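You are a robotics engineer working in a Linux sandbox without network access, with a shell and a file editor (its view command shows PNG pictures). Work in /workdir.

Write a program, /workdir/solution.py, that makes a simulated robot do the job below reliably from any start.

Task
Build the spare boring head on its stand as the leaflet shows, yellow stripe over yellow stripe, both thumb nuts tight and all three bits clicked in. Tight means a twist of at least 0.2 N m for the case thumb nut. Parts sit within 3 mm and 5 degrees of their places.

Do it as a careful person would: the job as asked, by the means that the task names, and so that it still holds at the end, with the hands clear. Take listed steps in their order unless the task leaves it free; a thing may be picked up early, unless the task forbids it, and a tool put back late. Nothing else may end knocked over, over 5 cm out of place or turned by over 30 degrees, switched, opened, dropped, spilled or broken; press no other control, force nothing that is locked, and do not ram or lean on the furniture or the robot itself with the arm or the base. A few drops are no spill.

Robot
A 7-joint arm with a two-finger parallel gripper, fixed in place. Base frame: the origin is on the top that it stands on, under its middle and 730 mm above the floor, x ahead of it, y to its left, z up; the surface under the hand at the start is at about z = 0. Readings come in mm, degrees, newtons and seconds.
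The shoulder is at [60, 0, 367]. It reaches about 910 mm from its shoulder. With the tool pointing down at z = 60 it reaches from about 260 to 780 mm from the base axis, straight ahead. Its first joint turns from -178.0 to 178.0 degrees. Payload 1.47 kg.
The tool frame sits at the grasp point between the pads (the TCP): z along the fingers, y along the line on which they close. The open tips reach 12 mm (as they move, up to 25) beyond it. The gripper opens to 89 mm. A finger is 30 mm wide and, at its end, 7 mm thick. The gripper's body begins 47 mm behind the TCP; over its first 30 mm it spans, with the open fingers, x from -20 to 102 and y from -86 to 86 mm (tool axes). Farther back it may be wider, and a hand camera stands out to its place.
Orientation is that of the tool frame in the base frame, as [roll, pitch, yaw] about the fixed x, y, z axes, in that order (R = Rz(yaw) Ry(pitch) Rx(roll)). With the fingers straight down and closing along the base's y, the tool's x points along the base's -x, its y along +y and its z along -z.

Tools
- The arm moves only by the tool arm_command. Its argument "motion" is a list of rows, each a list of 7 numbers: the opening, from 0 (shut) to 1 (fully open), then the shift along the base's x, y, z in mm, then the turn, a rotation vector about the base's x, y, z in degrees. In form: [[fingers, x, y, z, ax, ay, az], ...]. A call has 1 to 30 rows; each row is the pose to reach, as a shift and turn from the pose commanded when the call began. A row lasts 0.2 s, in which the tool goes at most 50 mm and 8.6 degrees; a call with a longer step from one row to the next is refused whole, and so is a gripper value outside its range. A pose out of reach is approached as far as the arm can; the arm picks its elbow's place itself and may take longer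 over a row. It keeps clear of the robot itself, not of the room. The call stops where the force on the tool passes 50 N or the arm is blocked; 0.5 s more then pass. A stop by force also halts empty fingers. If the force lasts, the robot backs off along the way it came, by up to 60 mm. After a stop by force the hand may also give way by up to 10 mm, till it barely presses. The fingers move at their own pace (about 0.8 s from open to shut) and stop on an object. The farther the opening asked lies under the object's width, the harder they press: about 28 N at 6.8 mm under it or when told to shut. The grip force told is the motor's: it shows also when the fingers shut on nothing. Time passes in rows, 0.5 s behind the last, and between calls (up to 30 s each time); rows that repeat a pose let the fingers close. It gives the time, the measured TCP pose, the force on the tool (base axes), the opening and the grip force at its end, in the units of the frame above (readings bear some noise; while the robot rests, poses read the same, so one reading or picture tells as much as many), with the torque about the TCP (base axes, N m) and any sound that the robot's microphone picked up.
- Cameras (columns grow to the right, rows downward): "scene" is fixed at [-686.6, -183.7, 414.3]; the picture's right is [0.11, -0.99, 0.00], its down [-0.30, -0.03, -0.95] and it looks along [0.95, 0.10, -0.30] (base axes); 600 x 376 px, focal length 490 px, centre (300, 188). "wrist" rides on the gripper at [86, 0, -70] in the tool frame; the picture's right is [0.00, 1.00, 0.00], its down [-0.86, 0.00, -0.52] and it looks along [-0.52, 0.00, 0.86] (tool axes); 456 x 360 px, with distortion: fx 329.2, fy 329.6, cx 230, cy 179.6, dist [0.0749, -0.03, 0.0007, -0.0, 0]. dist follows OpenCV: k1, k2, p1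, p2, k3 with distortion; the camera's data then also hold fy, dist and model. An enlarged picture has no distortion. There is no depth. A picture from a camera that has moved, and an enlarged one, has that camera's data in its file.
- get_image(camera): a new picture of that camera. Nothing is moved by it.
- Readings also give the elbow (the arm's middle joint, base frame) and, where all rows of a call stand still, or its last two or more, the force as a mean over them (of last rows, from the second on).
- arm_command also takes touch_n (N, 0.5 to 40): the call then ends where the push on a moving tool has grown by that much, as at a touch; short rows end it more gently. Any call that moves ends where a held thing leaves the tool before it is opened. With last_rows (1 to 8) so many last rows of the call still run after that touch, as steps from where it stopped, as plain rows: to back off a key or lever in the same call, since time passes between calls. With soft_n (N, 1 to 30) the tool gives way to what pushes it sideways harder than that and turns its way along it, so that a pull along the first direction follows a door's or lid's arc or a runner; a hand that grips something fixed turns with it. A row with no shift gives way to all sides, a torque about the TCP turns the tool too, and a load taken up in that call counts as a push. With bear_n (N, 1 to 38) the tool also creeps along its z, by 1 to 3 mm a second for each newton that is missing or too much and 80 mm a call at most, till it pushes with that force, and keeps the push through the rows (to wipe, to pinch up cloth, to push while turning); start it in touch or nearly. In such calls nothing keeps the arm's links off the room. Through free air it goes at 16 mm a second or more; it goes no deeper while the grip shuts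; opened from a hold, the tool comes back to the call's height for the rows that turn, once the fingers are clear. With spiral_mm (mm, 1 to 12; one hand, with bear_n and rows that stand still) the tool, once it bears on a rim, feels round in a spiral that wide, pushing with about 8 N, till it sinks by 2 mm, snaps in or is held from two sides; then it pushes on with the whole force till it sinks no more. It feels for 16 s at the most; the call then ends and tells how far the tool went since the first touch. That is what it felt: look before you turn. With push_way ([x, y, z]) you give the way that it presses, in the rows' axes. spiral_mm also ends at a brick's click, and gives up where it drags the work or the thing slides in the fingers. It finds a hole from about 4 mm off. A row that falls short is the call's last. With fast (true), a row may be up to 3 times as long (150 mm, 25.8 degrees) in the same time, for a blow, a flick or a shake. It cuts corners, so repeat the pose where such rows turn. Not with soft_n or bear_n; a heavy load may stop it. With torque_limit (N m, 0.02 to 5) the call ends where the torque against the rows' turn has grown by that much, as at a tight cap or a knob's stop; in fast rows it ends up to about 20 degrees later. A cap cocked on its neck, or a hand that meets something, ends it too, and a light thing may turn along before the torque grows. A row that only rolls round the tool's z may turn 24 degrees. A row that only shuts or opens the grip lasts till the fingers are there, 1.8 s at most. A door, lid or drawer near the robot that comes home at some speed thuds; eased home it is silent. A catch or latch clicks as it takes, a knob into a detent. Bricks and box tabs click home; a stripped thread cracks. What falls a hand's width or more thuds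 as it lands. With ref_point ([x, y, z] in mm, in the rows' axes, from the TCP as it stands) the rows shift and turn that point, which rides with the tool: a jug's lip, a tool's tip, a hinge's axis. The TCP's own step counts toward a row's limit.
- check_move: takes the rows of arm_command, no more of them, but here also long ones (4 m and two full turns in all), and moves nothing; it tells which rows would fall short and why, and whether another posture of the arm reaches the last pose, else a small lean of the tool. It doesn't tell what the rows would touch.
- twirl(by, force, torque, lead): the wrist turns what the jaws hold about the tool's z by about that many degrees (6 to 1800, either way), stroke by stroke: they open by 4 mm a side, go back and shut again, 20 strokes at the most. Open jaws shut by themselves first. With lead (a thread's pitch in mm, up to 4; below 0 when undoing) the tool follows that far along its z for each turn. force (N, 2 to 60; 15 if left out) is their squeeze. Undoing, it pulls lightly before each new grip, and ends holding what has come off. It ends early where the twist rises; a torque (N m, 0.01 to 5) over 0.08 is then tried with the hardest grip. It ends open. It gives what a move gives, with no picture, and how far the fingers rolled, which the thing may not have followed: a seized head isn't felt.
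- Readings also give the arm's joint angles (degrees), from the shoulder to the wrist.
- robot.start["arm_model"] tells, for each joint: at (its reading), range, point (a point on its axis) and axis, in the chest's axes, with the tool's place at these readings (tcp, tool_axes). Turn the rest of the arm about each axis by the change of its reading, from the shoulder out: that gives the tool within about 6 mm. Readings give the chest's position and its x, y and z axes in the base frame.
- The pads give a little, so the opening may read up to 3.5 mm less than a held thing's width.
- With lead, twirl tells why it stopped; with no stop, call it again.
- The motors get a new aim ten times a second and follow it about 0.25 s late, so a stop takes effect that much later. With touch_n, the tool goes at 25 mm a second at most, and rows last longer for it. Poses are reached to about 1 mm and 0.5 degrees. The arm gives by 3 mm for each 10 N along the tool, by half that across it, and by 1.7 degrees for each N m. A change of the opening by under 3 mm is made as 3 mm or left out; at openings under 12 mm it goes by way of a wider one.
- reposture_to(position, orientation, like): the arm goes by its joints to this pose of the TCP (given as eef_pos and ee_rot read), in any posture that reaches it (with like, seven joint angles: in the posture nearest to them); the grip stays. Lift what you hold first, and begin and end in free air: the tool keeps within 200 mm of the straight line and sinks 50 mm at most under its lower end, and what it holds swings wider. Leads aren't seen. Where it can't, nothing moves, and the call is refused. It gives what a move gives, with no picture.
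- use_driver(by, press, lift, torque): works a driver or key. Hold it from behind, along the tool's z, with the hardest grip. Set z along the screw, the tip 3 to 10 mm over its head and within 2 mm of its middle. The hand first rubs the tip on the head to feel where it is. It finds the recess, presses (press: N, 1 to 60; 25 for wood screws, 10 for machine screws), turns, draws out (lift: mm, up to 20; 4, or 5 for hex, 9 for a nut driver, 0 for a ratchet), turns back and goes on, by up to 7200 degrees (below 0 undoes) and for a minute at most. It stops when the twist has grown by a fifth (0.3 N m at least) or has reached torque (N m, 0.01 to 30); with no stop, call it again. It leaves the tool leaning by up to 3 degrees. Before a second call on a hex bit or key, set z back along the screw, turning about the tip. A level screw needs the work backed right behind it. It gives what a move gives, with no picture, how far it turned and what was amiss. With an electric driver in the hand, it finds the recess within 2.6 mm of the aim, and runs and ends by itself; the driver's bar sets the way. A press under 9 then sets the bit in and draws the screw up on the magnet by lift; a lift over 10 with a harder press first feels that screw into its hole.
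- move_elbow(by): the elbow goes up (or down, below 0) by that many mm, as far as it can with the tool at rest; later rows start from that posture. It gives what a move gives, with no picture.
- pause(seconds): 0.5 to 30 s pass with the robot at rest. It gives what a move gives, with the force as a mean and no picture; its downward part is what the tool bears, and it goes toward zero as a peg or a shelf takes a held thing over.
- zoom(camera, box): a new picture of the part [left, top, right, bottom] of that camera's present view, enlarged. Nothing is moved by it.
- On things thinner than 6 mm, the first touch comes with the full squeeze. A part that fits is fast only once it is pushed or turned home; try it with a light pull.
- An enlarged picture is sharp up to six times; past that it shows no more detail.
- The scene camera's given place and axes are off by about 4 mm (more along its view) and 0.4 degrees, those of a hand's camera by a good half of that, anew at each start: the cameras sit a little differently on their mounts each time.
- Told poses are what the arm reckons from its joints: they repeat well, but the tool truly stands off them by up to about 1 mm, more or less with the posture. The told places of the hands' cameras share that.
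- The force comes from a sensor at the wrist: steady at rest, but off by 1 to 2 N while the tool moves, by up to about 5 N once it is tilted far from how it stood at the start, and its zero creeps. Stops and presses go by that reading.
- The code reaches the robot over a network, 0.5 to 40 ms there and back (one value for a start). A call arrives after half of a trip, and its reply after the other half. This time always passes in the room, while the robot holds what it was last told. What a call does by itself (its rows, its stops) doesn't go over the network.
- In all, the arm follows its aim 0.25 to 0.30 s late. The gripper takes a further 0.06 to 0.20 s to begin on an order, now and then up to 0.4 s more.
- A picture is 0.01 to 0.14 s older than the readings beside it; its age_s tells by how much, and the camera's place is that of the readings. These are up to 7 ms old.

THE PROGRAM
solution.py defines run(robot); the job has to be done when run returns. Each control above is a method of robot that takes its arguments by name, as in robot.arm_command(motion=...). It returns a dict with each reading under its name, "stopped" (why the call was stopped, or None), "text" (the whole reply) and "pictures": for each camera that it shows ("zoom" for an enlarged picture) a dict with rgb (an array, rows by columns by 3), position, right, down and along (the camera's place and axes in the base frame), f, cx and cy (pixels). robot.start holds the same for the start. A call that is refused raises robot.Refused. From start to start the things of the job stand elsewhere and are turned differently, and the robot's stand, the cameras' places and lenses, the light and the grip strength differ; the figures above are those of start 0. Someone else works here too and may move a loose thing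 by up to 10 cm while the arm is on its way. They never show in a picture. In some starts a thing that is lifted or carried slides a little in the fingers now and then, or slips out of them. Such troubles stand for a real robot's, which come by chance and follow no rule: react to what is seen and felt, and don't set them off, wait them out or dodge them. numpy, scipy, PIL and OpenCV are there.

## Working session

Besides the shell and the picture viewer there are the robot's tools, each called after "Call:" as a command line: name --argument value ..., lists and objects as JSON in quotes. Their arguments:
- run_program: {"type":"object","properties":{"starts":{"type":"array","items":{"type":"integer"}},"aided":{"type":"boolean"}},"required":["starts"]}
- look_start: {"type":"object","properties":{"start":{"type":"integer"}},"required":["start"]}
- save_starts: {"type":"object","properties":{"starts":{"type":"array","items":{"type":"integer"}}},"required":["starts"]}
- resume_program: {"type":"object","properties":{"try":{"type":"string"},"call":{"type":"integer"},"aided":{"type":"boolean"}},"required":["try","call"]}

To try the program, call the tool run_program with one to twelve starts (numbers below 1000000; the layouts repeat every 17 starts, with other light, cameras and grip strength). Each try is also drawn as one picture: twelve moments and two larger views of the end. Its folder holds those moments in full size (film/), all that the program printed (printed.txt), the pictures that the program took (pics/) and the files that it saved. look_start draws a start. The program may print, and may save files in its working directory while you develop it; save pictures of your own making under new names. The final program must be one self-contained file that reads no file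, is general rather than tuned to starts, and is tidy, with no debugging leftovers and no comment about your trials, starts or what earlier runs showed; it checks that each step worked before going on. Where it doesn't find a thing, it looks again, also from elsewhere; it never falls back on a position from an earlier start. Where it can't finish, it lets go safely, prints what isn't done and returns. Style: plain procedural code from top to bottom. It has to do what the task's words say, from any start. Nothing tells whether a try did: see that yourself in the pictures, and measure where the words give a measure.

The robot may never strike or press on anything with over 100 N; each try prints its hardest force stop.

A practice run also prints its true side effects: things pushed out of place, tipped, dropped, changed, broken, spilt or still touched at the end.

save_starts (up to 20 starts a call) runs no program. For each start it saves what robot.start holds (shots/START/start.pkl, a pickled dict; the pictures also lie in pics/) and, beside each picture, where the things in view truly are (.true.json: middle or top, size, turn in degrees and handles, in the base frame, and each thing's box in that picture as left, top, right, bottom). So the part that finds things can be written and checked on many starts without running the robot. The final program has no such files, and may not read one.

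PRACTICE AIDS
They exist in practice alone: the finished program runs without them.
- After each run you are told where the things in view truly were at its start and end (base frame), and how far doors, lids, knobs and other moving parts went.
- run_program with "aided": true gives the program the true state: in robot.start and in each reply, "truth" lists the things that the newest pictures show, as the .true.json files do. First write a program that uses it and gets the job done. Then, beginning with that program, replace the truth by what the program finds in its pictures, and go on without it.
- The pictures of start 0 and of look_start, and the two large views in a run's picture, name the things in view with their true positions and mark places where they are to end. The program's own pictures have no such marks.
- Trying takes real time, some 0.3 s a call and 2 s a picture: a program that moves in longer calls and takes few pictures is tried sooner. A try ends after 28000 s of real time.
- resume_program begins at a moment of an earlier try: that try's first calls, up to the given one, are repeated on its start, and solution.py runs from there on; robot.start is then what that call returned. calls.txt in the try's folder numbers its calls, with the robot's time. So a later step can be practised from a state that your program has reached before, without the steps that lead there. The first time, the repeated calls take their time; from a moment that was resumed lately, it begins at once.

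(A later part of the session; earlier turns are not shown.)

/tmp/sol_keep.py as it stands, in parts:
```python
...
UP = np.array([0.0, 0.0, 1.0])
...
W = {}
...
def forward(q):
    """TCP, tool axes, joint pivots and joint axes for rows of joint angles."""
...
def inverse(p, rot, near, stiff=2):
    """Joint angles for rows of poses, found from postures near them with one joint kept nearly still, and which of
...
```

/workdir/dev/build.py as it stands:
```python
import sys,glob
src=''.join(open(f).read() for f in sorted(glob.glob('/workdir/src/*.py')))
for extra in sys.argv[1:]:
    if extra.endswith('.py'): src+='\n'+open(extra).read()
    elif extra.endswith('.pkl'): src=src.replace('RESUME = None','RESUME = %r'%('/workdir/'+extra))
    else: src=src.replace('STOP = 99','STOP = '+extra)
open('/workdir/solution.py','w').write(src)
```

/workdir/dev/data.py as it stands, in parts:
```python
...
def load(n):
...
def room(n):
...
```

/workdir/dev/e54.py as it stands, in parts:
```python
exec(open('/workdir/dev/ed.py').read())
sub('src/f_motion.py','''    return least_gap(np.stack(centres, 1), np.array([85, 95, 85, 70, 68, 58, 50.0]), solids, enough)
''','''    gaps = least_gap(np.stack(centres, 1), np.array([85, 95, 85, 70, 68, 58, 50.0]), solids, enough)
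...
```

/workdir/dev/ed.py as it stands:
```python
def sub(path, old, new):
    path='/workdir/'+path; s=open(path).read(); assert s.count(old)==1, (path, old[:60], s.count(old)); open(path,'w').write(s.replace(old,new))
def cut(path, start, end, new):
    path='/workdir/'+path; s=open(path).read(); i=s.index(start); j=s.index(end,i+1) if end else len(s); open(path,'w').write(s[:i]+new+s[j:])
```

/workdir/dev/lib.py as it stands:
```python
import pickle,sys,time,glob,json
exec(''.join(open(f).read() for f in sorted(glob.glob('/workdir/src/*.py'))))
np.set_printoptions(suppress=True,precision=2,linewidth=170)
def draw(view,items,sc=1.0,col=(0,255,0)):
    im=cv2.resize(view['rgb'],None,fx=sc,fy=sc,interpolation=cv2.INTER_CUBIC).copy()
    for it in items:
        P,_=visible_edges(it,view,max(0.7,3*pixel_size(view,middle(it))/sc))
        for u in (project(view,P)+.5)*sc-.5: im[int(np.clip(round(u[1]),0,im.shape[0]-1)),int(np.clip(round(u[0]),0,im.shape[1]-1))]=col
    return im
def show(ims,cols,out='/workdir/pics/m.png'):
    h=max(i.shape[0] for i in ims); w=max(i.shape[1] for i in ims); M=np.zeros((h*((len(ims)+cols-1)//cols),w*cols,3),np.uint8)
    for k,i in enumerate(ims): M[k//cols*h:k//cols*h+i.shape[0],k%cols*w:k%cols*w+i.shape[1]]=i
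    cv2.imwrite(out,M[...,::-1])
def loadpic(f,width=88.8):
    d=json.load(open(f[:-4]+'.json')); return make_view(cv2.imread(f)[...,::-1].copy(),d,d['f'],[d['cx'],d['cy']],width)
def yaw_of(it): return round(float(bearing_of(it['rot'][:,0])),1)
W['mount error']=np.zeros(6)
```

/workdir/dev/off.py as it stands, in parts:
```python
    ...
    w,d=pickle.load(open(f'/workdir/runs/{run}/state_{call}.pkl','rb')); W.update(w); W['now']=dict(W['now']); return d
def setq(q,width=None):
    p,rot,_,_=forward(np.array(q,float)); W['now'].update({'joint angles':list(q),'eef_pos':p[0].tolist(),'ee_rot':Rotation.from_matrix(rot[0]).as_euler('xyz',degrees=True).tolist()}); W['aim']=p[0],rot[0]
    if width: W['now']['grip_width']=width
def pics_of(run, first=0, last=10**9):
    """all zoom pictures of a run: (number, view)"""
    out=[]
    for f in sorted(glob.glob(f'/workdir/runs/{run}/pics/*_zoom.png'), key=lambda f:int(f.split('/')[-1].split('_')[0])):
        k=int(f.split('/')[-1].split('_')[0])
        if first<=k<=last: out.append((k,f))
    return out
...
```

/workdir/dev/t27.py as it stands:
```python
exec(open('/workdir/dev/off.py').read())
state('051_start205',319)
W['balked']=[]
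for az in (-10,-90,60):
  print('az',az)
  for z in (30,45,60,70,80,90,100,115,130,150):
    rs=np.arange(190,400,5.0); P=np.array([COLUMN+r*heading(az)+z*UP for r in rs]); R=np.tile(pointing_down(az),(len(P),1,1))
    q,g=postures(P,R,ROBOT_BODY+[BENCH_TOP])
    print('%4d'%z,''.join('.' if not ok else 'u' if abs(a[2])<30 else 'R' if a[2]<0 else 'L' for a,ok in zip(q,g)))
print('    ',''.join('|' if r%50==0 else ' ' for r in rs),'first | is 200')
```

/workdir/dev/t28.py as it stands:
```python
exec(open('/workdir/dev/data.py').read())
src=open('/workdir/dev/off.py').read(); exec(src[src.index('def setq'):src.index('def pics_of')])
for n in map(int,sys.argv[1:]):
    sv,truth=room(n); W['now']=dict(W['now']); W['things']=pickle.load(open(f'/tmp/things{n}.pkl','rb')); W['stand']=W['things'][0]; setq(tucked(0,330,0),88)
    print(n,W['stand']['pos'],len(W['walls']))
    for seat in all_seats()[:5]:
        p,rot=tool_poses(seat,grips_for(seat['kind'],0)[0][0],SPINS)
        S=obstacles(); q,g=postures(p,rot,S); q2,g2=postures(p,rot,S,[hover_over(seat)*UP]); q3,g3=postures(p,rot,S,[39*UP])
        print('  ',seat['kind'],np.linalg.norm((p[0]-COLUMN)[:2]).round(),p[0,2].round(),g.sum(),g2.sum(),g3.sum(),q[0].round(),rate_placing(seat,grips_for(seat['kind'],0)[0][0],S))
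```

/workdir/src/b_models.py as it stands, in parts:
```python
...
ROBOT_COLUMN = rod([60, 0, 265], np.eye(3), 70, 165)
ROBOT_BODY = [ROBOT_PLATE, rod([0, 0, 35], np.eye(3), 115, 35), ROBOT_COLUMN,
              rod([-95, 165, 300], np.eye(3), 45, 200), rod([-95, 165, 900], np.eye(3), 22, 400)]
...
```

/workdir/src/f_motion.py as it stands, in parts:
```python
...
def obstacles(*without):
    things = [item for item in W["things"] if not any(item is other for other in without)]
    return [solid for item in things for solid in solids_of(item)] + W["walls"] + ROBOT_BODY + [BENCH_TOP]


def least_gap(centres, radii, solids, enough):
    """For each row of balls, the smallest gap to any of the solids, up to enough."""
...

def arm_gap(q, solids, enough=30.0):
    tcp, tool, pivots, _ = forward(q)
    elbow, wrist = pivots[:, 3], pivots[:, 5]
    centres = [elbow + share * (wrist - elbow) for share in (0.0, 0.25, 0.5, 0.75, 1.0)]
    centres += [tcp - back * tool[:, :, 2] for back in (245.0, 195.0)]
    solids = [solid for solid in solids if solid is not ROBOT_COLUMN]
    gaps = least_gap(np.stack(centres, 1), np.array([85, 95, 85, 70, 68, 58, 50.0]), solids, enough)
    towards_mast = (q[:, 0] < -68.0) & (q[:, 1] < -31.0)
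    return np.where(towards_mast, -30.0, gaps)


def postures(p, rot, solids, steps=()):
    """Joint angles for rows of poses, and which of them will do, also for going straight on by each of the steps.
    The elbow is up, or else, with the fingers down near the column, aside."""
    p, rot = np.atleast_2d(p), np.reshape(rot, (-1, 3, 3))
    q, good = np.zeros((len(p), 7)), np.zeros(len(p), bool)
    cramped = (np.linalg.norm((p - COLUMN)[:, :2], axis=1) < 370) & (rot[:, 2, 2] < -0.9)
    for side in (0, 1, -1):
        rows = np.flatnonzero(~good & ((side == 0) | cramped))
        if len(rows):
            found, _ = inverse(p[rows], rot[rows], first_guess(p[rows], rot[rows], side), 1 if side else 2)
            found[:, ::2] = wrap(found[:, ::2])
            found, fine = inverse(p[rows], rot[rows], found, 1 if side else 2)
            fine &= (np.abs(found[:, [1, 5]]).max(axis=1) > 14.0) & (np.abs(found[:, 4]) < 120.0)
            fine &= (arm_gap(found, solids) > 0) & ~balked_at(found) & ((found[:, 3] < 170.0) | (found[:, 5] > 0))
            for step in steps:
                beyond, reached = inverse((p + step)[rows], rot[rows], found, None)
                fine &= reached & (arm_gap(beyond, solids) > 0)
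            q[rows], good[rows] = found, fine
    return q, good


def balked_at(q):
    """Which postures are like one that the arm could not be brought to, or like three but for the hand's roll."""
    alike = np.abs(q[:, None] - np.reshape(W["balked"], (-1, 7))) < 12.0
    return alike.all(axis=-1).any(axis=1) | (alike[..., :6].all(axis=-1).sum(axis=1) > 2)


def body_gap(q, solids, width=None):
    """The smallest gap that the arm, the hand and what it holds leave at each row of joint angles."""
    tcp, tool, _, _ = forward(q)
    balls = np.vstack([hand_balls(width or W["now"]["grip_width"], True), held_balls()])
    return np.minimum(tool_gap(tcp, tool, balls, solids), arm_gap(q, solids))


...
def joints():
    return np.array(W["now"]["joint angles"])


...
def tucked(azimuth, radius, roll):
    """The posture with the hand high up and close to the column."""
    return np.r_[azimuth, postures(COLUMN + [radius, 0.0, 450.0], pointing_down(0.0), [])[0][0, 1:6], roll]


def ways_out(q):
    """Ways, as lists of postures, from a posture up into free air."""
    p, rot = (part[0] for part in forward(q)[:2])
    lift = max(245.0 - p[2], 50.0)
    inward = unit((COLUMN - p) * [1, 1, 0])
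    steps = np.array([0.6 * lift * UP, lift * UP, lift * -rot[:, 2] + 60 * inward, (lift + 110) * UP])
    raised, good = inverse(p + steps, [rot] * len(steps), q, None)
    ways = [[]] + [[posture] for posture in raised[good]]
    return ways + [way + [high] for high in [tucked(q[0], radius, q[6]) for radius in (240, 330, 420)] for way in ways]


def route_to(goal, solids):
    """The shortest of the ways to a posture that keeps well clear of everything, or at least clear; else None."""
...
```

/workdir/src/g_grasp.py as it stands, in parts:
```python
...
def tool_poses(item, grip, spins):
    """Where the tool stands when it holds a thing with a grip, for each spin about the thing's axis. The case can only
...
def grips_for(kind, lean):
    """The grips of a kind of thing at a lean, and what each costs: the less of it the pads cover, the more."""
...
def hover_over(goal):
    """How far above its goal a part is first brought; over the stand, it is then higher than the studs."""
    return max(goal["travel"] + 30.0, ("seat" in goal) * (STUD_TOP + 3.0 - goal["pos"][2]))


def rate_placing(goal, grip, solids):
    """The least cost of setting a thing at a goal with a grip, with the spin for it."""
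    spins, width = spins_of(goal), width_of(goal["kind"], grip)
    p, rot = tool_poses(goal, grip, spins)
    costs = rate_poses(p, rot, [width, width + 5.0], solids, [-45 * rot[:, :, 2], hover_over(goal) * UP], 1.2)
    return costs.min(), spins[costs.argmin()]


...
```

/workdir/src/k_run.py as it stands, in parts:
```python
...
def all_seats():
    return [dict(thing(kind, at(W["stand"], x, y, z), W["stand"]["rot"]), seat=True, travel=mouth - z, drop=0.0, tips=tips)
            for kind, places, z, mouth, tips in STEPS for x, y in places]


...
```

```bash
cd /workdir && cat > dev/e55.py <<'E'
exec(open('/workdir/dev/ed.py').read())
cut('src/f_motion.py','def arm_gap','def postures','''def arm_gap(q, solids, enough=30.0):
    tcp, tool, pivots, axes = forward(q)
    elbow, wrist = pivots[:, 3], pivots[:, 5]
    centres = [elbow - 90.0 * axes[:, 3]] + [elbow + share * (wrist - elbow) for share in (0.0, 0.25, 0.5, 0.75, 1.0)]
    centres += [tcp - back * tool[:, :, 2] for back in (245.0, 195.0)]
    solids = [solid for solid in solids if solid is not ROBOT_COLUMN]
    return least_gap(np.stack(centres, 1), np.array([42, 85, 95, 85, 70, 68, 58, 50.0]), solids, enough)


''')
sub('src/f_motion.py','''            fine &= (arm_gap(found, solids) > 0) & ~balked_at(found) & ((found[:, 3] < 170.0) | (found[:, 5] > 0))
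''','''            fine &= (found[:, 3] < 159.0) if side < 0 else (found[:, 3] < 170.0) | (found[:, 5] > 0)
            fine &= (arm_gap(found, solids) > 0) & ~balked_at(found)
''')
E
python3 dev/e55.py; sed -n 56,90p src/f_motion.py; python3 dev/t27.py | sed -n 12,22p; python3 dev/t28.py 6;  (export OMP_NUM_THREADS=1; timeout 420 python3 dev/t13.py 0 6 1 3 2 > /tmp/a.txt 2>&1 & timeout 420 python3 dev/t13.py 0 13 16 14 15 7 4 12 > /tmp/b.txt 2>&1; wait); cat /tmp/a.txt /tmp/b.txt
```

```text
def arm_gap(q, solids, enough=30.0):
    tcp, tool, pivots, axes = forward(q)
    elbow, wrist = pivots[:, 3], pivots[:, 5]
    centres = [elbow - 90.0 * axes[:, 3]] + [elbow + share * (wrist - elbow) for share in (0.0, 0.25, 0.5, 0.75, 1.0)]
    centres += [tcp - back * tool[:, :, 2] for back in (245.0, 195.0)]
    solids = [solid for solid in solids if solid is not ROBOT_COLUMN]
    return least_gap(np.stack(centres, 1), np.array([42, 85, 95, 85, 70, 68, 58, 50.0]), solids, enough)


def postures(p, rot, solids, steps=()):
    """Joint angles for rows of poses, and which of them will do, also for going straight on by each of the steps.
    The elbow is up, or else, with the fingers down near the column, aside."""
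    p, rot = np.atleast_2d(p), np.reshape(rot, (-1, 3, 3))
    q, good = np.zeros((len(p), 7)), np.zeros(len(p), bool)
    cramped = (np.linalg.norm((p - COLUMN)[:, :2], axis=1) < 370) & (rot[:, 2, 2] < -0.9)
    for side in (0, 1, -1):
        rows = np.flatnonzero(~good & ((side == 0) | cramped))
        if len(rows):
            found, _ = inverse(p[rows], rot[rows], first_guess(p[rows], rot[rows], side), 1 if side else 2)
            found[:, ::2] = wrap(found[:, ::2])
            found, fine = inverse(p[rows], rot[rows], found, 1 if side else 2)
            fine &= (np.abs(found[:, [1, 5]]).max(axis=1) > 14.0) & (np.abs(found[:, 4]) < 120.0)
            fine &= (found[:, 3] < 159.0) if side < 0 else (found[:, 3] < 170.0) | (found[:, 5] > 0)
            fine &= (arm_gap(found, solids) > 0) & ~balked_at(found)
            for step in steps:
                beyond, reached = inverse((p + step)[rows], rot[rows], found, None)
                fine &= reached & (arm_gap(beyond, solids) > 0)
            q[rows], good[rows] = found, fine
    return q, good


def balked_at(q):
    """Which postures are like one that the arm could not be brought to, or like three but for the hand's roll."""
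    alike = np.abs(q[:, None] - np.reshape(W["balked"], (-1, 7))) < 12.0
    return alike.all(axis=-1).any(axis=1) | (alike[..., :6].all(axis=-1).sum(axis=1) > 2)
az -90
  30 RRRRRRRRRRRuuuuuuuuuuuuuuuuuuuuuuuuuuuuuuu
  45 RRRRRRRRRRRRRuuuuuuuuuuuuuuuuuuuuuuuuuuuuu
  60 RRRRRRRRRRRRRRRRRRRRRRRRRuuuuuuuuuuuuuuuuu
  70 ..RRRRRRRRRRRRRRRRRRRRRRRRRRRRuuuuuuuuuuuu
  80 ...RRRRRRRRRRRRRRRRRRRRRRRRRRRRRRuuuuuuuuu
  90 ....RRRRRRRRRRRRRRRRRRRRRRRRuuuuuuuuuuuuuu
 100 .....RRRRRRRRRRRRRRuuuuuuuuuuuuuuuuuuuuuuu
 115 ......RRuuuuuuuuuuuuuuuuuuuuuuuuuuuuuuuuuu
 130 ........uuuuuuuuuuuuuuuuuuuuuuuuuuuuuuuuuu
 150 .......uuuuuuuuuuuuuuuuuuuuuuuuuuuuuuuuuuu
6 [ 383.04 -112.69    0.  ] 2
   pin 383.0 86.0 46 46 46 [-24.  16.   0. 147.  -0.  18.  21.] (np.float64(3.7784046452696454), np.float64(30.0))
   pin 304.0 86.0 46 45 45 [-96. -70.  99. 154.  89.  68. -24.] (np.float64(4.88046750119371), np.float64(30.0))
   bush 341.0 83.0 45 45 45 [-110.  -70.  101.  147.   88.   67.  -30.] (np.float64(3.899334135585362), np.float64(330.0))
   bush 365.0 83.0 48 48 48 [-20.  14.   0. 150.  -0.  16.  25.] (np.float64(2.9488197792094497), np.float64(15.0))
   bush 322.0 83.0 46 46 46 [-104.  -70.  100.  151.   89.   67.  -27.] (np.float64(3.9402271755024643), np.float64(345.0))
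6 57 s bush180>B90:-130c31 bush90>B0:-40c15 !carry !carry !carry bush0>B0:0c3 bush0>B0:0c3 bush0>B0:0c3 bush0>B0:0c3 LOOP bush NOPRESS bush bear0>B0:-10c9 span144 nut0>B0:0c4 dril0>S:-20c12 dril0>S:-15c11
1 54 s pin0>S:-10c12 bush0>B0:10c8 side0>S:-20c9 bear0>B0:-10c9 cup 77>S:-30c17
3 82 s bush180>B180:180c22 bush180>B90:-115c21 bush90>B0:-40c15 driv0>S:10c7 side0>S:-25c9 case0>S:-20c8 nut0>B0:30c10 dril0>S:-15c11
2 77 s bush0>B0:35c11 bear0>B0:-10c9 bear0>B0:-15c10 nut0>B0:10c7 nut0>B0:30c10 dril0>S:-15c11 dril0>S:-15c12 cup 73>S:-10c21
13 25 s bush72>B0:-20c11 bear0>B0:-10c10 bear0>B0:-10c10
16 41 s pin0>S:-15c17 bush0>B0:-10c9 case0>S:-30c25 nut0>B0:15c9
14 24 s 
15 18 s 
7 33 s 
4 30 s driv0>S:-20c8 bear0>B0:-10c9 nut0>B0:0c7
```

```bash
cd /workdir && cat > dev/t30.py <<'E'
exec(open('/workdir/dev/data.py').read())
src=open('/workdir/dev/off.py').read(); exec(src[src.index('def setq'):src.index('def pics_of')])
np.set_printoptions(suppress=True,precision=0,linewidth=200)
sv,truth=room(6); W['now']=dict(W['now']); W['things']=pickle.load(open(f'/tmp/things6.pkl','rb')); W['stand']=W['things'][0]; setq([9,28,1,119,-1,33,4],19)
print([(w['centre'],w['rot'][:,0]) for w in W['walls']], W['bench'])
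for seat in all_seats()[1:5]:
    S=obstacles(); g=grips_for(seat['kind'],0)[0][0]; c,spin=rate_placing(seat,g,S)
    p,rot=(x[0] for x in tool_poses(seat,g,[spin])); P=p+hover_over(seat)*UP
    final,good=postures(p,rot,S,[P-p]); goal=inverse(P,rot,final,None)[0][0]
    print(seat['kind'],final,goal,body_gap(goal[None],S),route_to(goal,S))
    for start in (joints(),tucked(-20,330,0),tucked(-20,240,0),tucked(-60,420,0),tucked(-110,420,0)):
        q=np.linspace(start,goal,14); print('   ',arm_gap(q,S),arm_gap(q,ROBOT_BODY), body_gap(q,S).min())
E
python3 dev/t30.py
```

```text
[(array([ 2709., -2727.,     0.]), array([ 1., -1.,  0.])), (array([-2303., -2287.,    -0.]), array([ 1., -1.,  0.]))] [(array([-1.,  1., -0.]), np.float64(164.13103016759914)), (array([ 1., -1.,  0.]), np.float64(847.8689698324008)), (array([-1., -1., -0.]), np.float64(249.6096131257659)), (array([1., 1., 0.]), np.float64(570.3903868742341))]
pin [[-96. -70.  99. 154.  89.  68. -54.]] [-90. -68.  83. 155.  74.  73. -49.] [20.] [[-90. -68.  83. 155.  74.  73. -49.]]
    [30. 30. 30. 30. 30. 30. 30. 30. 13.  6. 21. 30. 30. 30.] [30. 30. 30. 30. 30. 30. 30. 30. 13.  6. 21. 30. 30. 30.] 5.774709932470785
    [ 30.  21.  -0. -20. -36. -44. -39. -24.  -2.  16.  30.  30.  30.  30.] [ 30.  21.  -0. -20. -36. -44. -39. -24.  -2.  16.  30.  30.  30.  30.] -43.65171360068335
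    [ -1. -25. -49. -72. -86. -75. -52. -32. -13.   8.  30.  30.  30.  30.] [ -1. -25. -49. -72. -86. -75. -52. -32. -13.   8.  30.  30.  30.  30.] -86.4519144396104
    [30. 30. 30. 30. 30. 30. 30. 30. 30. 30. 30. 30. 30. 30.] [30. 30. 30. 30. 30. 30. 30. 30. 30. 30. 30. 30. 30. 30.] 20.41741986277193
    [-150.  -99.  -43.   18.   30.   30.   30.   30.   30.   30.   30.   30.   30.   30.] [30. 30. 30. 30. 30. 30. 30. 30. 30. 30. 30. 30. 30. 30.] -207.8942346165968
bush [[-110.  -70.  101.  147.   88.   67.    0.]] [-105.  -67.   87.  148.   75.   72.    4.] [30.] [[-105.  -67.   87.  148.   75.   72.    4.]]
    [30. 30. 30. 30. 30. 30. 30. 30. 30. 30. 30. 30. 30. 30.] [30. 30. 30. 30. 30. 30. 30. 30. 30. 30. 30. 30. 30. 30.] 30.0
    [ 30.  20.  -2. -20. -32. -31. -17.   5.  29.  30.  30.  30.  30.  30.] [ 30.  20.  -2. -20. -32. -31. -17.   5.  29.  30.  30.  30.  30.  30.] -31.65360358863228
    [ -1. -29. -55. -77. -77. -54. -27. -10.  22.  30.  30.  30.  30.  30.] [ -1. -29. -55. -77. -77. -54. -27. -10.  22.  30.  30.  30.  30.  30.] -77.22157496353961
    [30. 30. 30. 30. 30. 30. 30. 30. 30. 30. 30. 30. 30. 30.] [30. 30. 30. 30. 30. 30. 30. 30. 30. 30. 30. 30. 30. 30.] 30.0
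    [-150. -102.  -49.    7.   30.   30.   30.   30.   30.   30.   30.   30.   30.   30.] [30. 30. 30. 30. 30. 30. 30. 30. 30. 30. 30. 30. 30. 30.] -207.8942346165968
bush [[-20.  14.   0. 150.  -0.  16.  10.]] [-20.   1.   0. 150.  -0.  29.  10.] [26.] [[  9.  18.   1. 118.  -1.  44.   4.]
 [-20.   1.   0. 150.  -0.  29.  10.]]
    [30. 30. 30. 30. 30. 30. 30. 30. 30. 30. 30. 30. 30. 30.] [30. 30. 30. 30. 30. 30. 30. 30. 30. 30. 30. 30. 30. 30.] 21.83899570033506
    [30. 30. 30. 30. 30. 30. 30. 30. 30. 30. 30. 30. 30. 30.] [30. 30. 30. 30. 30. 30. 30. 30. 30. 30. 30. 30. 30. 30.] 26.001027449590936
    [-1.  3. 10. 20. 30. 30. 30. 30. 30. 30. 30. 30. 30. 30.] [-1.  3. 10. 20. 30. 30. 30. 30. 30. 30. 30. 30. 30. 30.] -1.4603536833223814
    [30. 30. 30. 30. 30. 30. 30. 30. 30. 30. 30. 30. 30. 30.] [30. 30. 30. 30. 30. 30. 30. 30. 30. 30. 30. 30. 30. 30.] 26.001027449590936
    [-150. -131. -105.  -72.  -33.   11.   30.   30.   30.   30.   30.   30.   30.   30.] [30. 30. 30. 30. 30. 30. 30. 30. 30. 30. 30. 30. 30. 30.] -207.8942346165968
bush [[-104.  -70.  100.  151.   89.   67.  -12.]] [-98. -67.  86. 152.  75.  72.  -8.] [26.] [[-98. -67.  86. 152.  75.  72.  -8.]]
    [30. 30. 30. 30. 30. 30. 30. 30. 23. 22. 30. 30. 30. 30.] [30. 30. 30. 30. 30. 30. 30. 30. 23. 22. 30. 30. 30. 30.] 22.09898651713496
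    [ 30.  20.  -1. -21. -34. -37. -27.  -8.  17.  30.  30.  30.  30.  30.] [ 30.  20.  -1. -21. -34. -37. -27.  -8.  17.  30.  30.  30.  30.  30.] -36.891010037335064
    [ -1. -27. -53. -75. -82. -64. -37. -21.   6.  29.  30.  30.  30.  30.] [ -1. -27. -53. -75. -82. -64. -37. -21.   6.  29.  30.  30.  30.  30.] -82.2563196117656
    [30. 30. 30. 30. 30. 30. 30. 30. 30. 30. 30. 30. 30. 30.] [30. 30. 30. 30. 30. 30. 30. 30. 30. 30. 30. 30. 30. 30.] 26.000974321498937
    [-150. -101.  -46.   12.   30.   30.   30.   30.   30.   30.   30.   30.   30.   30.] [30. 30. 30. 30. 30. 30. 30. 30. 30. 30. 30. 30. 30. 30.] -207.8942346165968
```

```bash
cd /workdir && cat > dev/e56.py <<'E'
exec(open('/workdir/dev/ed.py').read())
sub('src/f_motion.py','''    return ways + [way + [high] for high in [tucked(q[0], radius, q[6]) for radius in (240, 330, 420)] for way in ways]
''','''    highs = [tucked(q[0], radius, q[6]) for radius in (240, 330, 420)]
    if abs(q[2]) > 45.0:
        highs += [tucked(q[0] + share * q[2], 420, q[6]) for share in (0.25, 0.5)]
    return ways + [way + [high] for high in highs for way in ways]
''')
E
python3 dev/e56.py; (export OMP_NUM_THREADS=1; timeout 300 python3 dev/t13.py 0 6 5 9 > /tmp/a.txt 2>&1 & timeout 300 python3 dev/t13.py 0 0 8 10 11 > /tmp/b.txt 2>&1; wait); cat /tmp/a.txt /tmp/b.txt
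```

```text
6 47 s bush180>B90:-130c31 bush90>B0:-40c15 bear0>B0:-10c9 nut0>B0:0c4 dril0>S:-20c12 dril0>S:-15c11
5 47 s pin0>S:-15c14 bush0>B0:-20c9 driv0>B0:0c4 bush89>B0:65c16
9 47 s bush90>B90:-105c15 bush90>B0:-40c15 side24>S:-10c9 bear0>B0:-10c12
0 74 s pin0>S:-10c13 nut0>B0:0c5 pin91>B90:-90c14 pin90>S:-40c22 side97>B98:-95c17 side98>S:-50c17
8 72 s bush0>B0:25c14 bear0>B0:-15c9
10 19 s driv0>S:15c7
11 19 s bush180>B90:-115c21 bush90>B0:-40c15 cup 73>S:-65c19
```

```bash
cd /workdir && grep -H "left the tool" runs/0[3-5]*/log.txt | sed 's/runs.//; s/.log.txt//; s/F \[[^]]*\]//; s/Mz [-0-9.]*//; s/  */ /g; s/; the commanded.*//' | cut -c1-170; ls -d runs/0[45]* | wc -l
```

```text
031_start27:[477 546s] . arm [802.3, -114.4, 114.3] w 0.0 stopped in row 3: the held thing left the tool
034_start27:[560 655s] . arm [35.7, -301.7, 78.4] w 0.0 stopped in row 3: the held thing left the tool
038_start1:[931 1214s] . arm [468.3, -59.1, 149.5] w 0.0 stopped in row 4: the held thing left the tool
040_start3:[874 1112s] . arm [291.3, -370.9, 149.2] w 0.0 stopped in row 4: the held thing left the tool
041_start0:[311 390s] . rep [465.3, -0.4, 109.9] w 0.0 q [ 2 29 -2 164 -2 -54 -105] dq 2 stopped: the held thing left the tool
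041_start9:[414 467s] . rep [340.6, -106.3, 160.0] w 0.0 q [-21 -13 0 163 1 30 0] dq 21 stopped: the held thing left the tool
041_start9:[544 626s] . rep [126.5, -423.7, 161.0] w 0.0 q [-76 5 -1 154 27 -2 15] dq 4 heard: thud stopped: the held thing left the tool
041_start9:[613 712s] . rep [467.4, -0.5, 397.6] w 0.0 q [ 0 -10 0 115 0 80 0] dq 60 heard: thud stopped: the held thing left the tool
043_start12:[491 746s] . rep [514.8, -0.2, 244.3] w 0.0 q [ 4 0 -4 133 0 42 0] dq 4 heard: thud stopped: the held thing left the tool
045_start2:[256 300s] . arm [827.6, 170.5, 79.8] w 0.0 stopped in row 3: the held thing left the tool
045_start2:[608 825s] . arm [396.1, 138.6, 108.6] w 20.4 stopped in row 3: the held thing left the tool
045_start2:[1081 1517s] . arm [51.4, 256.2, 56.3] w 0.0 stopped in row 4: the held thing left the tool
047_start206:[259 293s] . arm [602.1, 285.2, 86.0] w 0.0 stopped in row 3: the held thing left the tool
047_start206:[359 432s] . arm [564.1, 63.8, 61.1] w 0.0 stopped in row 1: the held thing left the tool
047_start206:[372 453s] . arm [618.8, 253.5, 57.1] w 0.0 stopped in row 4: the held thing left the tool
047_start206:[837 1126s] . rep [777.6, 208.7, 164.3] w 0.0 q [16 48 0 90 -2 5 3] dq 28 heard: thud stopped: the held thing left the tool
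047_start206:[852 1155s] . rep [694.4, 281.0, 202.9] w 0.0 q [22 44 3 78 -3 48 3] dq 10 heard: thud stopped: the held thing left the tool
047_start206:[935 1307s] . rep [339.3, 382.7, 76.2] w 0.0 q [53 50 1 87 -1 78 0] dq 4 stopped: the held thing left the tool
047_start206:[965 1345s] . arm [386.1, 452.6, 80.3] w 0.0 stopped in row 4: the held thing left the tool
047_start215:[668 869s] . arm [259.1, -84.7, 93.2] w 22.4 stopped in row 3: the held thing left the tool
047_start216:[214 267s] . rep [526.8, -1.4, 245.2] w 0.0 q [-10 -1 9 161 -3 -24 2] dq 10 heard: thud stopped: the held thing left the tool
049_start206:[708 947s] . rep [425.5, 250.6, 158.2] w 0.0 q [ 30 11 4 135 -1 34 -45] dq 39 heard: thud stopped: the held thing left the tool
050_start205:[264 284s] . arm [790.5, 43.1, 90.3] w 0.0 stopped in row 3: the held thing left the tool
050_start211:[546 699s] . arm [256.5, -23.8, 111.8] w 30.0 stopped in row 3: the held thing left the tool
050_start216:[739 1008s] . rep [256.5, 336.9, 187.1] w 0.0 q [ 57 -1 16 148 -59 42 -39] dq 22 heard: thud stopped: the held thing left the tool
051_start205:[328 381s] . arm {'touch_n': 22.0} [613.6, -203.7, 54.4] w 0.0 stopped in row 6: the held thing left the tool
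051_start205:[845 1093s] . rep [439.1, 161.9, 242.2] w 0.0 q [ 13 3 10 127 -1 61 1] dq 12 heard: thud stopped: the held thing left the tool
37
```

```bash
cd /workdir && python3 dev/build.py dev/w.py && python3 -c "import ast;ast.parse(open('solution.py').read())"
```

```text
(no output)
```

Call:
run_program --starts '[312,306,315,311,307,317]' --aided true

```text
start 312: the program ran to its end; ended at 1607 s after 1118 calls; force stops 0; side effects: none; picture: runs/052_start312/film.png
truly, at the start (base frame, mm): bronze bush middle [692.0, -271.0, 9.0], turned -167.0 degrees; side spindle middle [403.0, -287.0, 30.0], turned 168.0 degrees; needle bearing middle [196.0, -113.0, 6.0], turned 57.0 degrees; drive spindle middle [527.0, -282.0, 34.0], turned 10.0 degrees; needle bearing middle [207.0, 173.0, 6.0], turned -19.0 degrees; bronze bush middle [465.0, -242.0, 9.0], turned -63.0 degrees; side spindle middle [595.0, -239.0, 30.0], turned -124.0 degrees; needle bearing middle [228.0, 235.0, 6.0], turned -155.0 degrees; dowel pin middle [325.0, -218.0, 14.0], turned 120.0 degrees; dowel pin middle [501.0, -393.0, 14.0], turned 159.0 degrees; gear case middle [403.0, 132.0, 20.0], turned 96.0 degrees; case thumb nut middle [469.0, -314.0, 9.0], turned 7.0 degrees; case thumb nut middle [718.0, -285.0, 9.0], turned 7.0 degrees; dowel drill middle [234.0, -26.0, 34.0], turned 45.0 degrees; hinge cup bit middle [280.0, 43.0, 12.0], turned -94.0 degrees; dowel drill middle [196.0, 12.0, 34.0], turned 45.0 degrees
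truly, at the end (base frame, mm): side spindle middle [403.0, -126.0, 80.0], turned 177.0 degrees; drive spindle middle [382.0, -114.0, 75.0], turned 19.0 degrees; side spindle middle [368.0, -92.0, 80.0], turned -158.0 degrees; gear case middle [384.0, -112.0, 76.0], turned 135.0 degrees; case thumb nut middle [431.0, -160.0, 105.0], turned 61.0 degrees; case thumb nut middle [335.0, -64.0, 105.0], turned 91.0 degrees; dowel drill middle [368.0, -92.0, 120.0], turned -30.0 degrees; hinge cup bit middle [382.0, -114.0, 120.0], turned 173.0 degrees; dowel drill middle [403.0, -126.0, 120.0], turned 31.0 degrees; spindle holder middle [614.0, -134.0, 14.0], turned 117.0 degrees; leaflet middle [223.0, -364.0, 133.0], turned 132.0 degrees; bit holder middle [196.0, 12.0, 11.0], turned 135.0 degrees
The boring head is built.

start 306: the program ran to its end; ended at 1674 s after 1117 calls; force stops 0; side effects: none; picture: runs/052_start306/film.png
truly, at the start (base frame, mm): bronze bush middle [468.0, 280.0, 9.0], turned 143.0 degrees; side spindle middle [404.0, 293.0, 11.0], turned 126.0 degrees; needle bearing middle [348.0, -170.0, 6.0], turned 176.0 degrees; bronze bush middle [369.0, -48.0, 9.0], turned 49.0 degrees; drive spindle middle [585.0, -86.0, 34.0], turned 40.0 degrees; needle bearing middle [392.0, -119.0, 6.0], turned 123.0 degrees; bronze bush middle [362.0, -109.0, 9.0], turned -12.0 degrees; side spindle middle [250.0, 269.0, 30.0], turned -45.0 degrees; needle bearing middle [222.0, -326.0, 6.0], turned -20.0 degrees; case thumb nut middle [282.0, -204.0, 9.0], turned 119.0 degrees; case thumb nut middle [515.0, 93.0, 9.0], turned -140.0 degrees; dowel drill middle [138.0, -281.0, 34.0], turned 112.0 degrees; hinge cup bit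 middle [148.0, -380.0, 12.0], turned -149.0 degrees; dowel drill middle [88.0, -301.0, 34.0], turned 112.0 degrees; spindle holder middle [294.0, 156.0, 14.0], turned -103.0 degrees
truly, at the end (base frame, mm): side spindle middle [234.0, -126.0, 80.0], turned -170.0 degrees; drive spindle middle [255.0, -114.0, 75.0], turned 68.0 degrees; side spindle middle [268.0, -93.0, 80.0], turned -31.0 degrees; gear case middle [253.0, -112.0, 76.0], turned -135.0 degrees; case thumb nut middle [205.0, -160.0, 105.0], turned -171.0 degrees; case thumb nut middle [301.0, -64.0, 105.0], turned -130.0 degrees; dowel drill middle [268.0, -93.0, 120.0], turned 104.0 degrees; hinge cup bit middle [255.0, -114.0, 120.0], turned 54.0 degrees; dowel drill middle [234.0, -126.0, 120.0], turned -151.0 degrees; leaflet middle [405.0, -349.0, 133.0], turned -133.0 degrees; spindle holder middle [294.0, 156.0, 14.0], turned -103.0 degrees; bit holder middle [88.0, -301.0, 11.0], turned -158.0 degrees
The boring head is built.

start 315: the program ran to its end; ended at 1636 s after 1115 calls; force stops 0; side effects: none; picture: runs/052_start315/film.png
truly, at the start (base frame, mm): bronze bush middle [530.0, 122.0, 9.0], turned 86.0 degrees; side spindle middle [349.0, -104.0, 28.0], turned 34.0 degrees; needle bearing middle [234.0, -269.0, 6.0], turned 23.0 degrees; bronze bush middle [408.0, 243.0, 9.0], turned -160.0 degrees; drive spindle middle [415.0, -78.0, 34.0], turned 27.0 degrees; needle bearing middle [95.0, -156.0, 6.0], turned 92.0 degrees; side spindle middle [513.0, 11.0, 30.0], turned 27.0 degrees; needle bearing middle [207.0, -326.0, 6.0], turned -137.0 degrees; dowel pin middle [323.0, 210.0, 14.0], turned -146.0 degrees; gear case middle [-26.0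, -220.0, 20.0], turned -125.0 degrees; case thumb nut middle [243.0, 143.0, 9.0], turned -177.0 degrees; case thumb nut middle [420.0, 330.0, 9.0], turned -168.0 degrees; dowel drill middle [142.0, -288.0, 34.0], turned 139.0 degrees; hinge cup bit middle [-25.0, -409.0, 12.0], turned -150.0 degrees; dowel drill middle [106.0, -328.0, 34.0], turned 139.0 degrees; leaflet middle [412.0, -324.0, 133.0], turned -131.0 degrees
truly, at the end (base frame, mm): side spindle middle [234.0, -126.0, 80.0], turned -43.0 degrees; drive spindle middle [255.0, -114.0, 75.0], turned 64.0 degrees; side spindle middle [268.0, -92.0, 80.0], turned 90.0 degrees; gear case middle [253.0, -112.0, 76.0], turned -135.0 degrees; case thumb nut middle [301.0, -64.0, 105.0], turned 142.0 degrees; case thumb nut middle [205.0, -160.0, 105.0], turned -114.0 degrees; dowel drill middle [234.0, -126.0, 120.0], turned -132.0 degrees; hinge cup bit middle [255.0, -114.0, 120.0], turned 52.0 degrees; dowel drill middle [268.0, -92.0, 120.0], turned -163.0 degrees; spindle holder middle [383.0, 83.0, 14.0], turned -135.0 degrees; leaflet middle [412.0, -324.0, 133.0], turned -131.0 degrees; bit holder middle [106.0, -328.0, 11.0], turned -131.0 degrees
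The boring head is built.

start 311: the program ran to its end; ended at 1639 s after 1108 calls; force stops 0; side effects: none; picture: runs/052_start311/film.png
truly, at the start (base frame, mm): bronze bush middle [285.0, -180.0, 9.0], turned -20.0 degrees; side spindle middle [411.0, 57.0, 30.0], turned 81.0 degrees; needle bearing middle [51.0, -570.0, 6.0], turned -65.0 degrees; drive spindle middle [303.0, -174.0, 34.0], turned -28.0 degrees; needle bearing middle [-136.0, -477.0, 6.0], turned -83.0 degrees; side spindle middle [429.0, -59.0, 30.0], turned -89.0 degrees; needle bearing middle [-122.0, -418.0, 6.0], turned -46.0 degrees; gear case middle [-129.0, -297.0, 20.0], turned -135.0 degrees; case thumb nut middle [120.0, -392.0, 9.0], turned -88.0 degrees; case thumb nut middle [360.0, -142.0, 9.0], turned 61.0 degrees; dowel drill middle [56.0, -349.0, 34.0], turned 139.0 degrees; hinge cup bit middle [48.0, -477.0, 12.0], turned 167.0 degrees; dowel drill middle [21.0, -389.0, 34.0], turned 139.0 degrees; bit holder middle [21.0, -389.0, 11.0], turned -131.0 degrees; leaflet middle [368.0, -396.0, 133.0], turned -133.0 degrees
truly, at the end (base frame, mm): side spindle middle [128.0, -232.0, 80.0], turned -62.0 degrees; drive spindle middle [149.0, -220.0, 75.0], turned -113.0 degrees; side spindle middle [162.0, -198.0, 80.0], turned -16.0 degrees; gear case middle [147.0, -217.0, 76.0], turned -135.0 degrees; case thumb nut middle [99.0, -266.0, 105.0], turned 16.0 degrees; case thumb nut middle [195.0, -170.0, 105.0], turned 101.0 degrees; dowel drill middle [162.0, -198.0, 120.0], turned -139.0 degrees; hinge cup bit middle [149.0, -220.0, 120.0], turned -136.0 degrees; dowel drill middle [128.0, -232.0, 120.0], turned 146.0 degrees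; bit holder middle [21.0, -389.0, 11.0], turned -131.0 degrees; leaflet middle [368.0, -396.0, 133.0], turned -133.0 degrees; spindle holder middle [293.0, -11.0, 14.0], turned -136.0 degrees
The boring head is built.

start 307: the program ran to its end; ended at 1583 s after 1161 calls; force stops 0; side effects: none; picture: runs/052_start307/film.png
truly, at the start (base frame, mm): bronze bush middle [788.0, -87.0, 9.0], turned -139.0 degrees; side spindle middle [721.0, -144.0, 30.0], turned -113.0 degrees; needle bearing middle [483.0, -184.0, 6.0], turned 66.0 degrees; bronze bush middle [639.0, -105.0, 9.0], turned 41.0 degrees; drive spindle middle [662.0, -207.0, 34.0], turned -164.0 degrees; needle bearing middle [381.0, -177.0, 6.0], turned -33.0 degrees; bronze bush middle [614.0, -204.0, 9.0], turned 52.0 degrees; side spindle middle [833.0, 55.0, 30.0], turned 172.0 degrees; dowel pin middle [577.0, 65.0, 14.0], turned -4.0 degrees; dowel pin middle [796.0, 48.0, 14.0], turned 161.0 degrees; gear case middle [194.0, 121.0, 20.0], turned 178.0 degrees; case thumb nut middle [432.0, -171.0, 9.0], turned -135.0 degrees; case thumb nut middle [545.0, -213.0, 9.0], turned -27.0 degrees; dowel drill middle [286.0, -197.0, 34.0], turned 73.0 degrees; hinge cup bit middle [207.0, 11.0, 12.0], turned 89.0 degrees; dowel drill middle [234.0, -182.0, 34.0], turned 73.0 degrees
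truly, at the end (base frame, mm): side spindle middle [376.0, -55.0, 80.0], turned -112.0 degrees; drive spindle middle [400.0, -60.0, 75.0], turned -146.0 degrees; side spindle middle [424.0, -55.0, 80.0], turned 36.0 degrees; gear case middle [400.0, -58.0, 76.0], turned 180.0 degrees; case thumb nut middle [468.0, -58.0, 105.0], turned -45.0 degrees; case thumb nut middle [332.0, -58.0, 105.0], turned -11.0 degrees; dowel drill middle [376.0, -55.0, 120.0], turned 102.0 degrees; hinge cup bit middle [400.0, -60.0, 120.0], turned 5.0 degrees; dowel drill middle [424.0, -55.0, 120.0], turned 51.0 degrees; spindle holder middle [655.0, -13.0, 14.0], turned -180.0 degrees; leaflet middle [435.0, -353.0, 133.0], turned 178.0 degrees; bit holder middle [234.0, -182.0, 11.0], turned 163.0 degrees
The boring head is built.

start 317: the program ran to its end; ended at 1450 s after 1066 calls; force stops 0; side effects: none; picture: runs/052_start317/film.png
truly, at the start (base frame, mm): bronze bush middle [615.0, -36.0, 9.0], turned -2.0 degrees; side spindle middle [689.0, -342.0, 30.0], turned 128.0 degrees; needle bearing middle [270.0, -335.0, 6.0], turned -155.0 degrees; bronze bush middle [552.0, -284.0, 9.0], turned -74.0 degrees; drive spindle middle [432.0, -407.0, 34.0], turned -155.0 degrees; needle bearing middle [383.0, -388.0, 6.0], turned 7.0 degrees; bronze bush middle [554.0, -399.0, 9.0], turned -153.0 degrees; side spindle middle [493.0, -377.0, 30.0], turned 88.0 degrees; needle bearing middle [275.0, -395.0, 6.0], turned -58.0 degrees; dowel pin middle [655.0, -407.0, 14.0], turned -51.0 degrees; dowel pin middle [634.0, -353.0, 14.0], turned 119.0 degrees; gear case middle [259.0, -84.0, 20.0], turned -156.0 degrees; case thumb nut middle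 [511.0, -175.0, 9.0], turned 19.0 degrees; case thumb nut middle [576.0, -350.0, 9.0], turned 120.0 degrees; dowel drill middle [202.0, -323.0, 34.0], turned 100.0 degrees; hinge cup bit middle [74.0, -204.0, 12.0], turned -105.0 degrees
truly, at the end (base frame, mm): side spindle middle [424.0, -255.0, 80.0], turned 175.0 degrees; drive spindle middle [400.0, -261.0, 75.0], turned -144.0 degrees; side spindle middle [376.0, -255.0, 80.0], turned 110.0 degrees; gear case middle [400.0, -258.0, 76.0], turned -180.0 degrees; case thumb nut middle [332.0, -258.0, 105.0], turned 5.0 degrees; case thumb nut middle [468.0, -258.0, 105.0], turned -157.0 degrees; dowel drill middle [424.0, -255.0, 120.0], turned 108.0 degrees; hinge cup bit middle [400.0, -261.0, 120.0], turned -17.0 degrees; dowel drill middle [376.0, -255.0, 120.0], turned 137.0 degrees; spindle holder middle [682.0, -144.0, 14.0], turned -170.0 degrees; leaflet middle [370.0, -558.0, 133.0], turned -174.0 degrees; bit holder middle [149.0, -332.0, 11.0], turned -170.0 degrees
The boring head is built.
```

```bash
cd /workdir && ls && wc -l src/*.py && cat dev/build.py && cat dev/lg.sh
```

```text
bak
dev
mont.py
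pics
runs
shots
solution.py
src
start0
    64 src/a_head.py
   227 src/b_models.py
    62 src/c_arm.py
   260 src/d_vision.py
   162 src/e_room.py
   245 src/f_motion.py
   262 src/g_grasp.py
    83 src/h_survey.py
   214 src/i_parts.py
   251 src/j_hand.py
   250 src/j_seat.py
   185 src/k_run.py
  2265 total
import sys,glob
src=''.join(open(f).read() for f in sorted(glob.glob('/workdir/src/*.py')))
for extra in sys.argv[1:]:
    if extra.endswith('.py'): src+='\n'+open(extra).read()
    elif extra.endswith('.pkl'): src=src.replace('RESUME = None','RESUME = %r'%('/workdir/'+extra))
    else: src=src.replace('STOP = 99','STOP = '+extra)
open('/workdir/solution.py','w').write(src)
#!/bin/bash
grep -v '      \.' /workdir/runs/${1/_/_start}/log.txt | grep -v -E "take True|carry True|work_down True|look \(|STATE" | sed 's/np.float64//g; s/array//g; s/  */ /g; s/true-est//g' | cut -c1-${2:-150}
```

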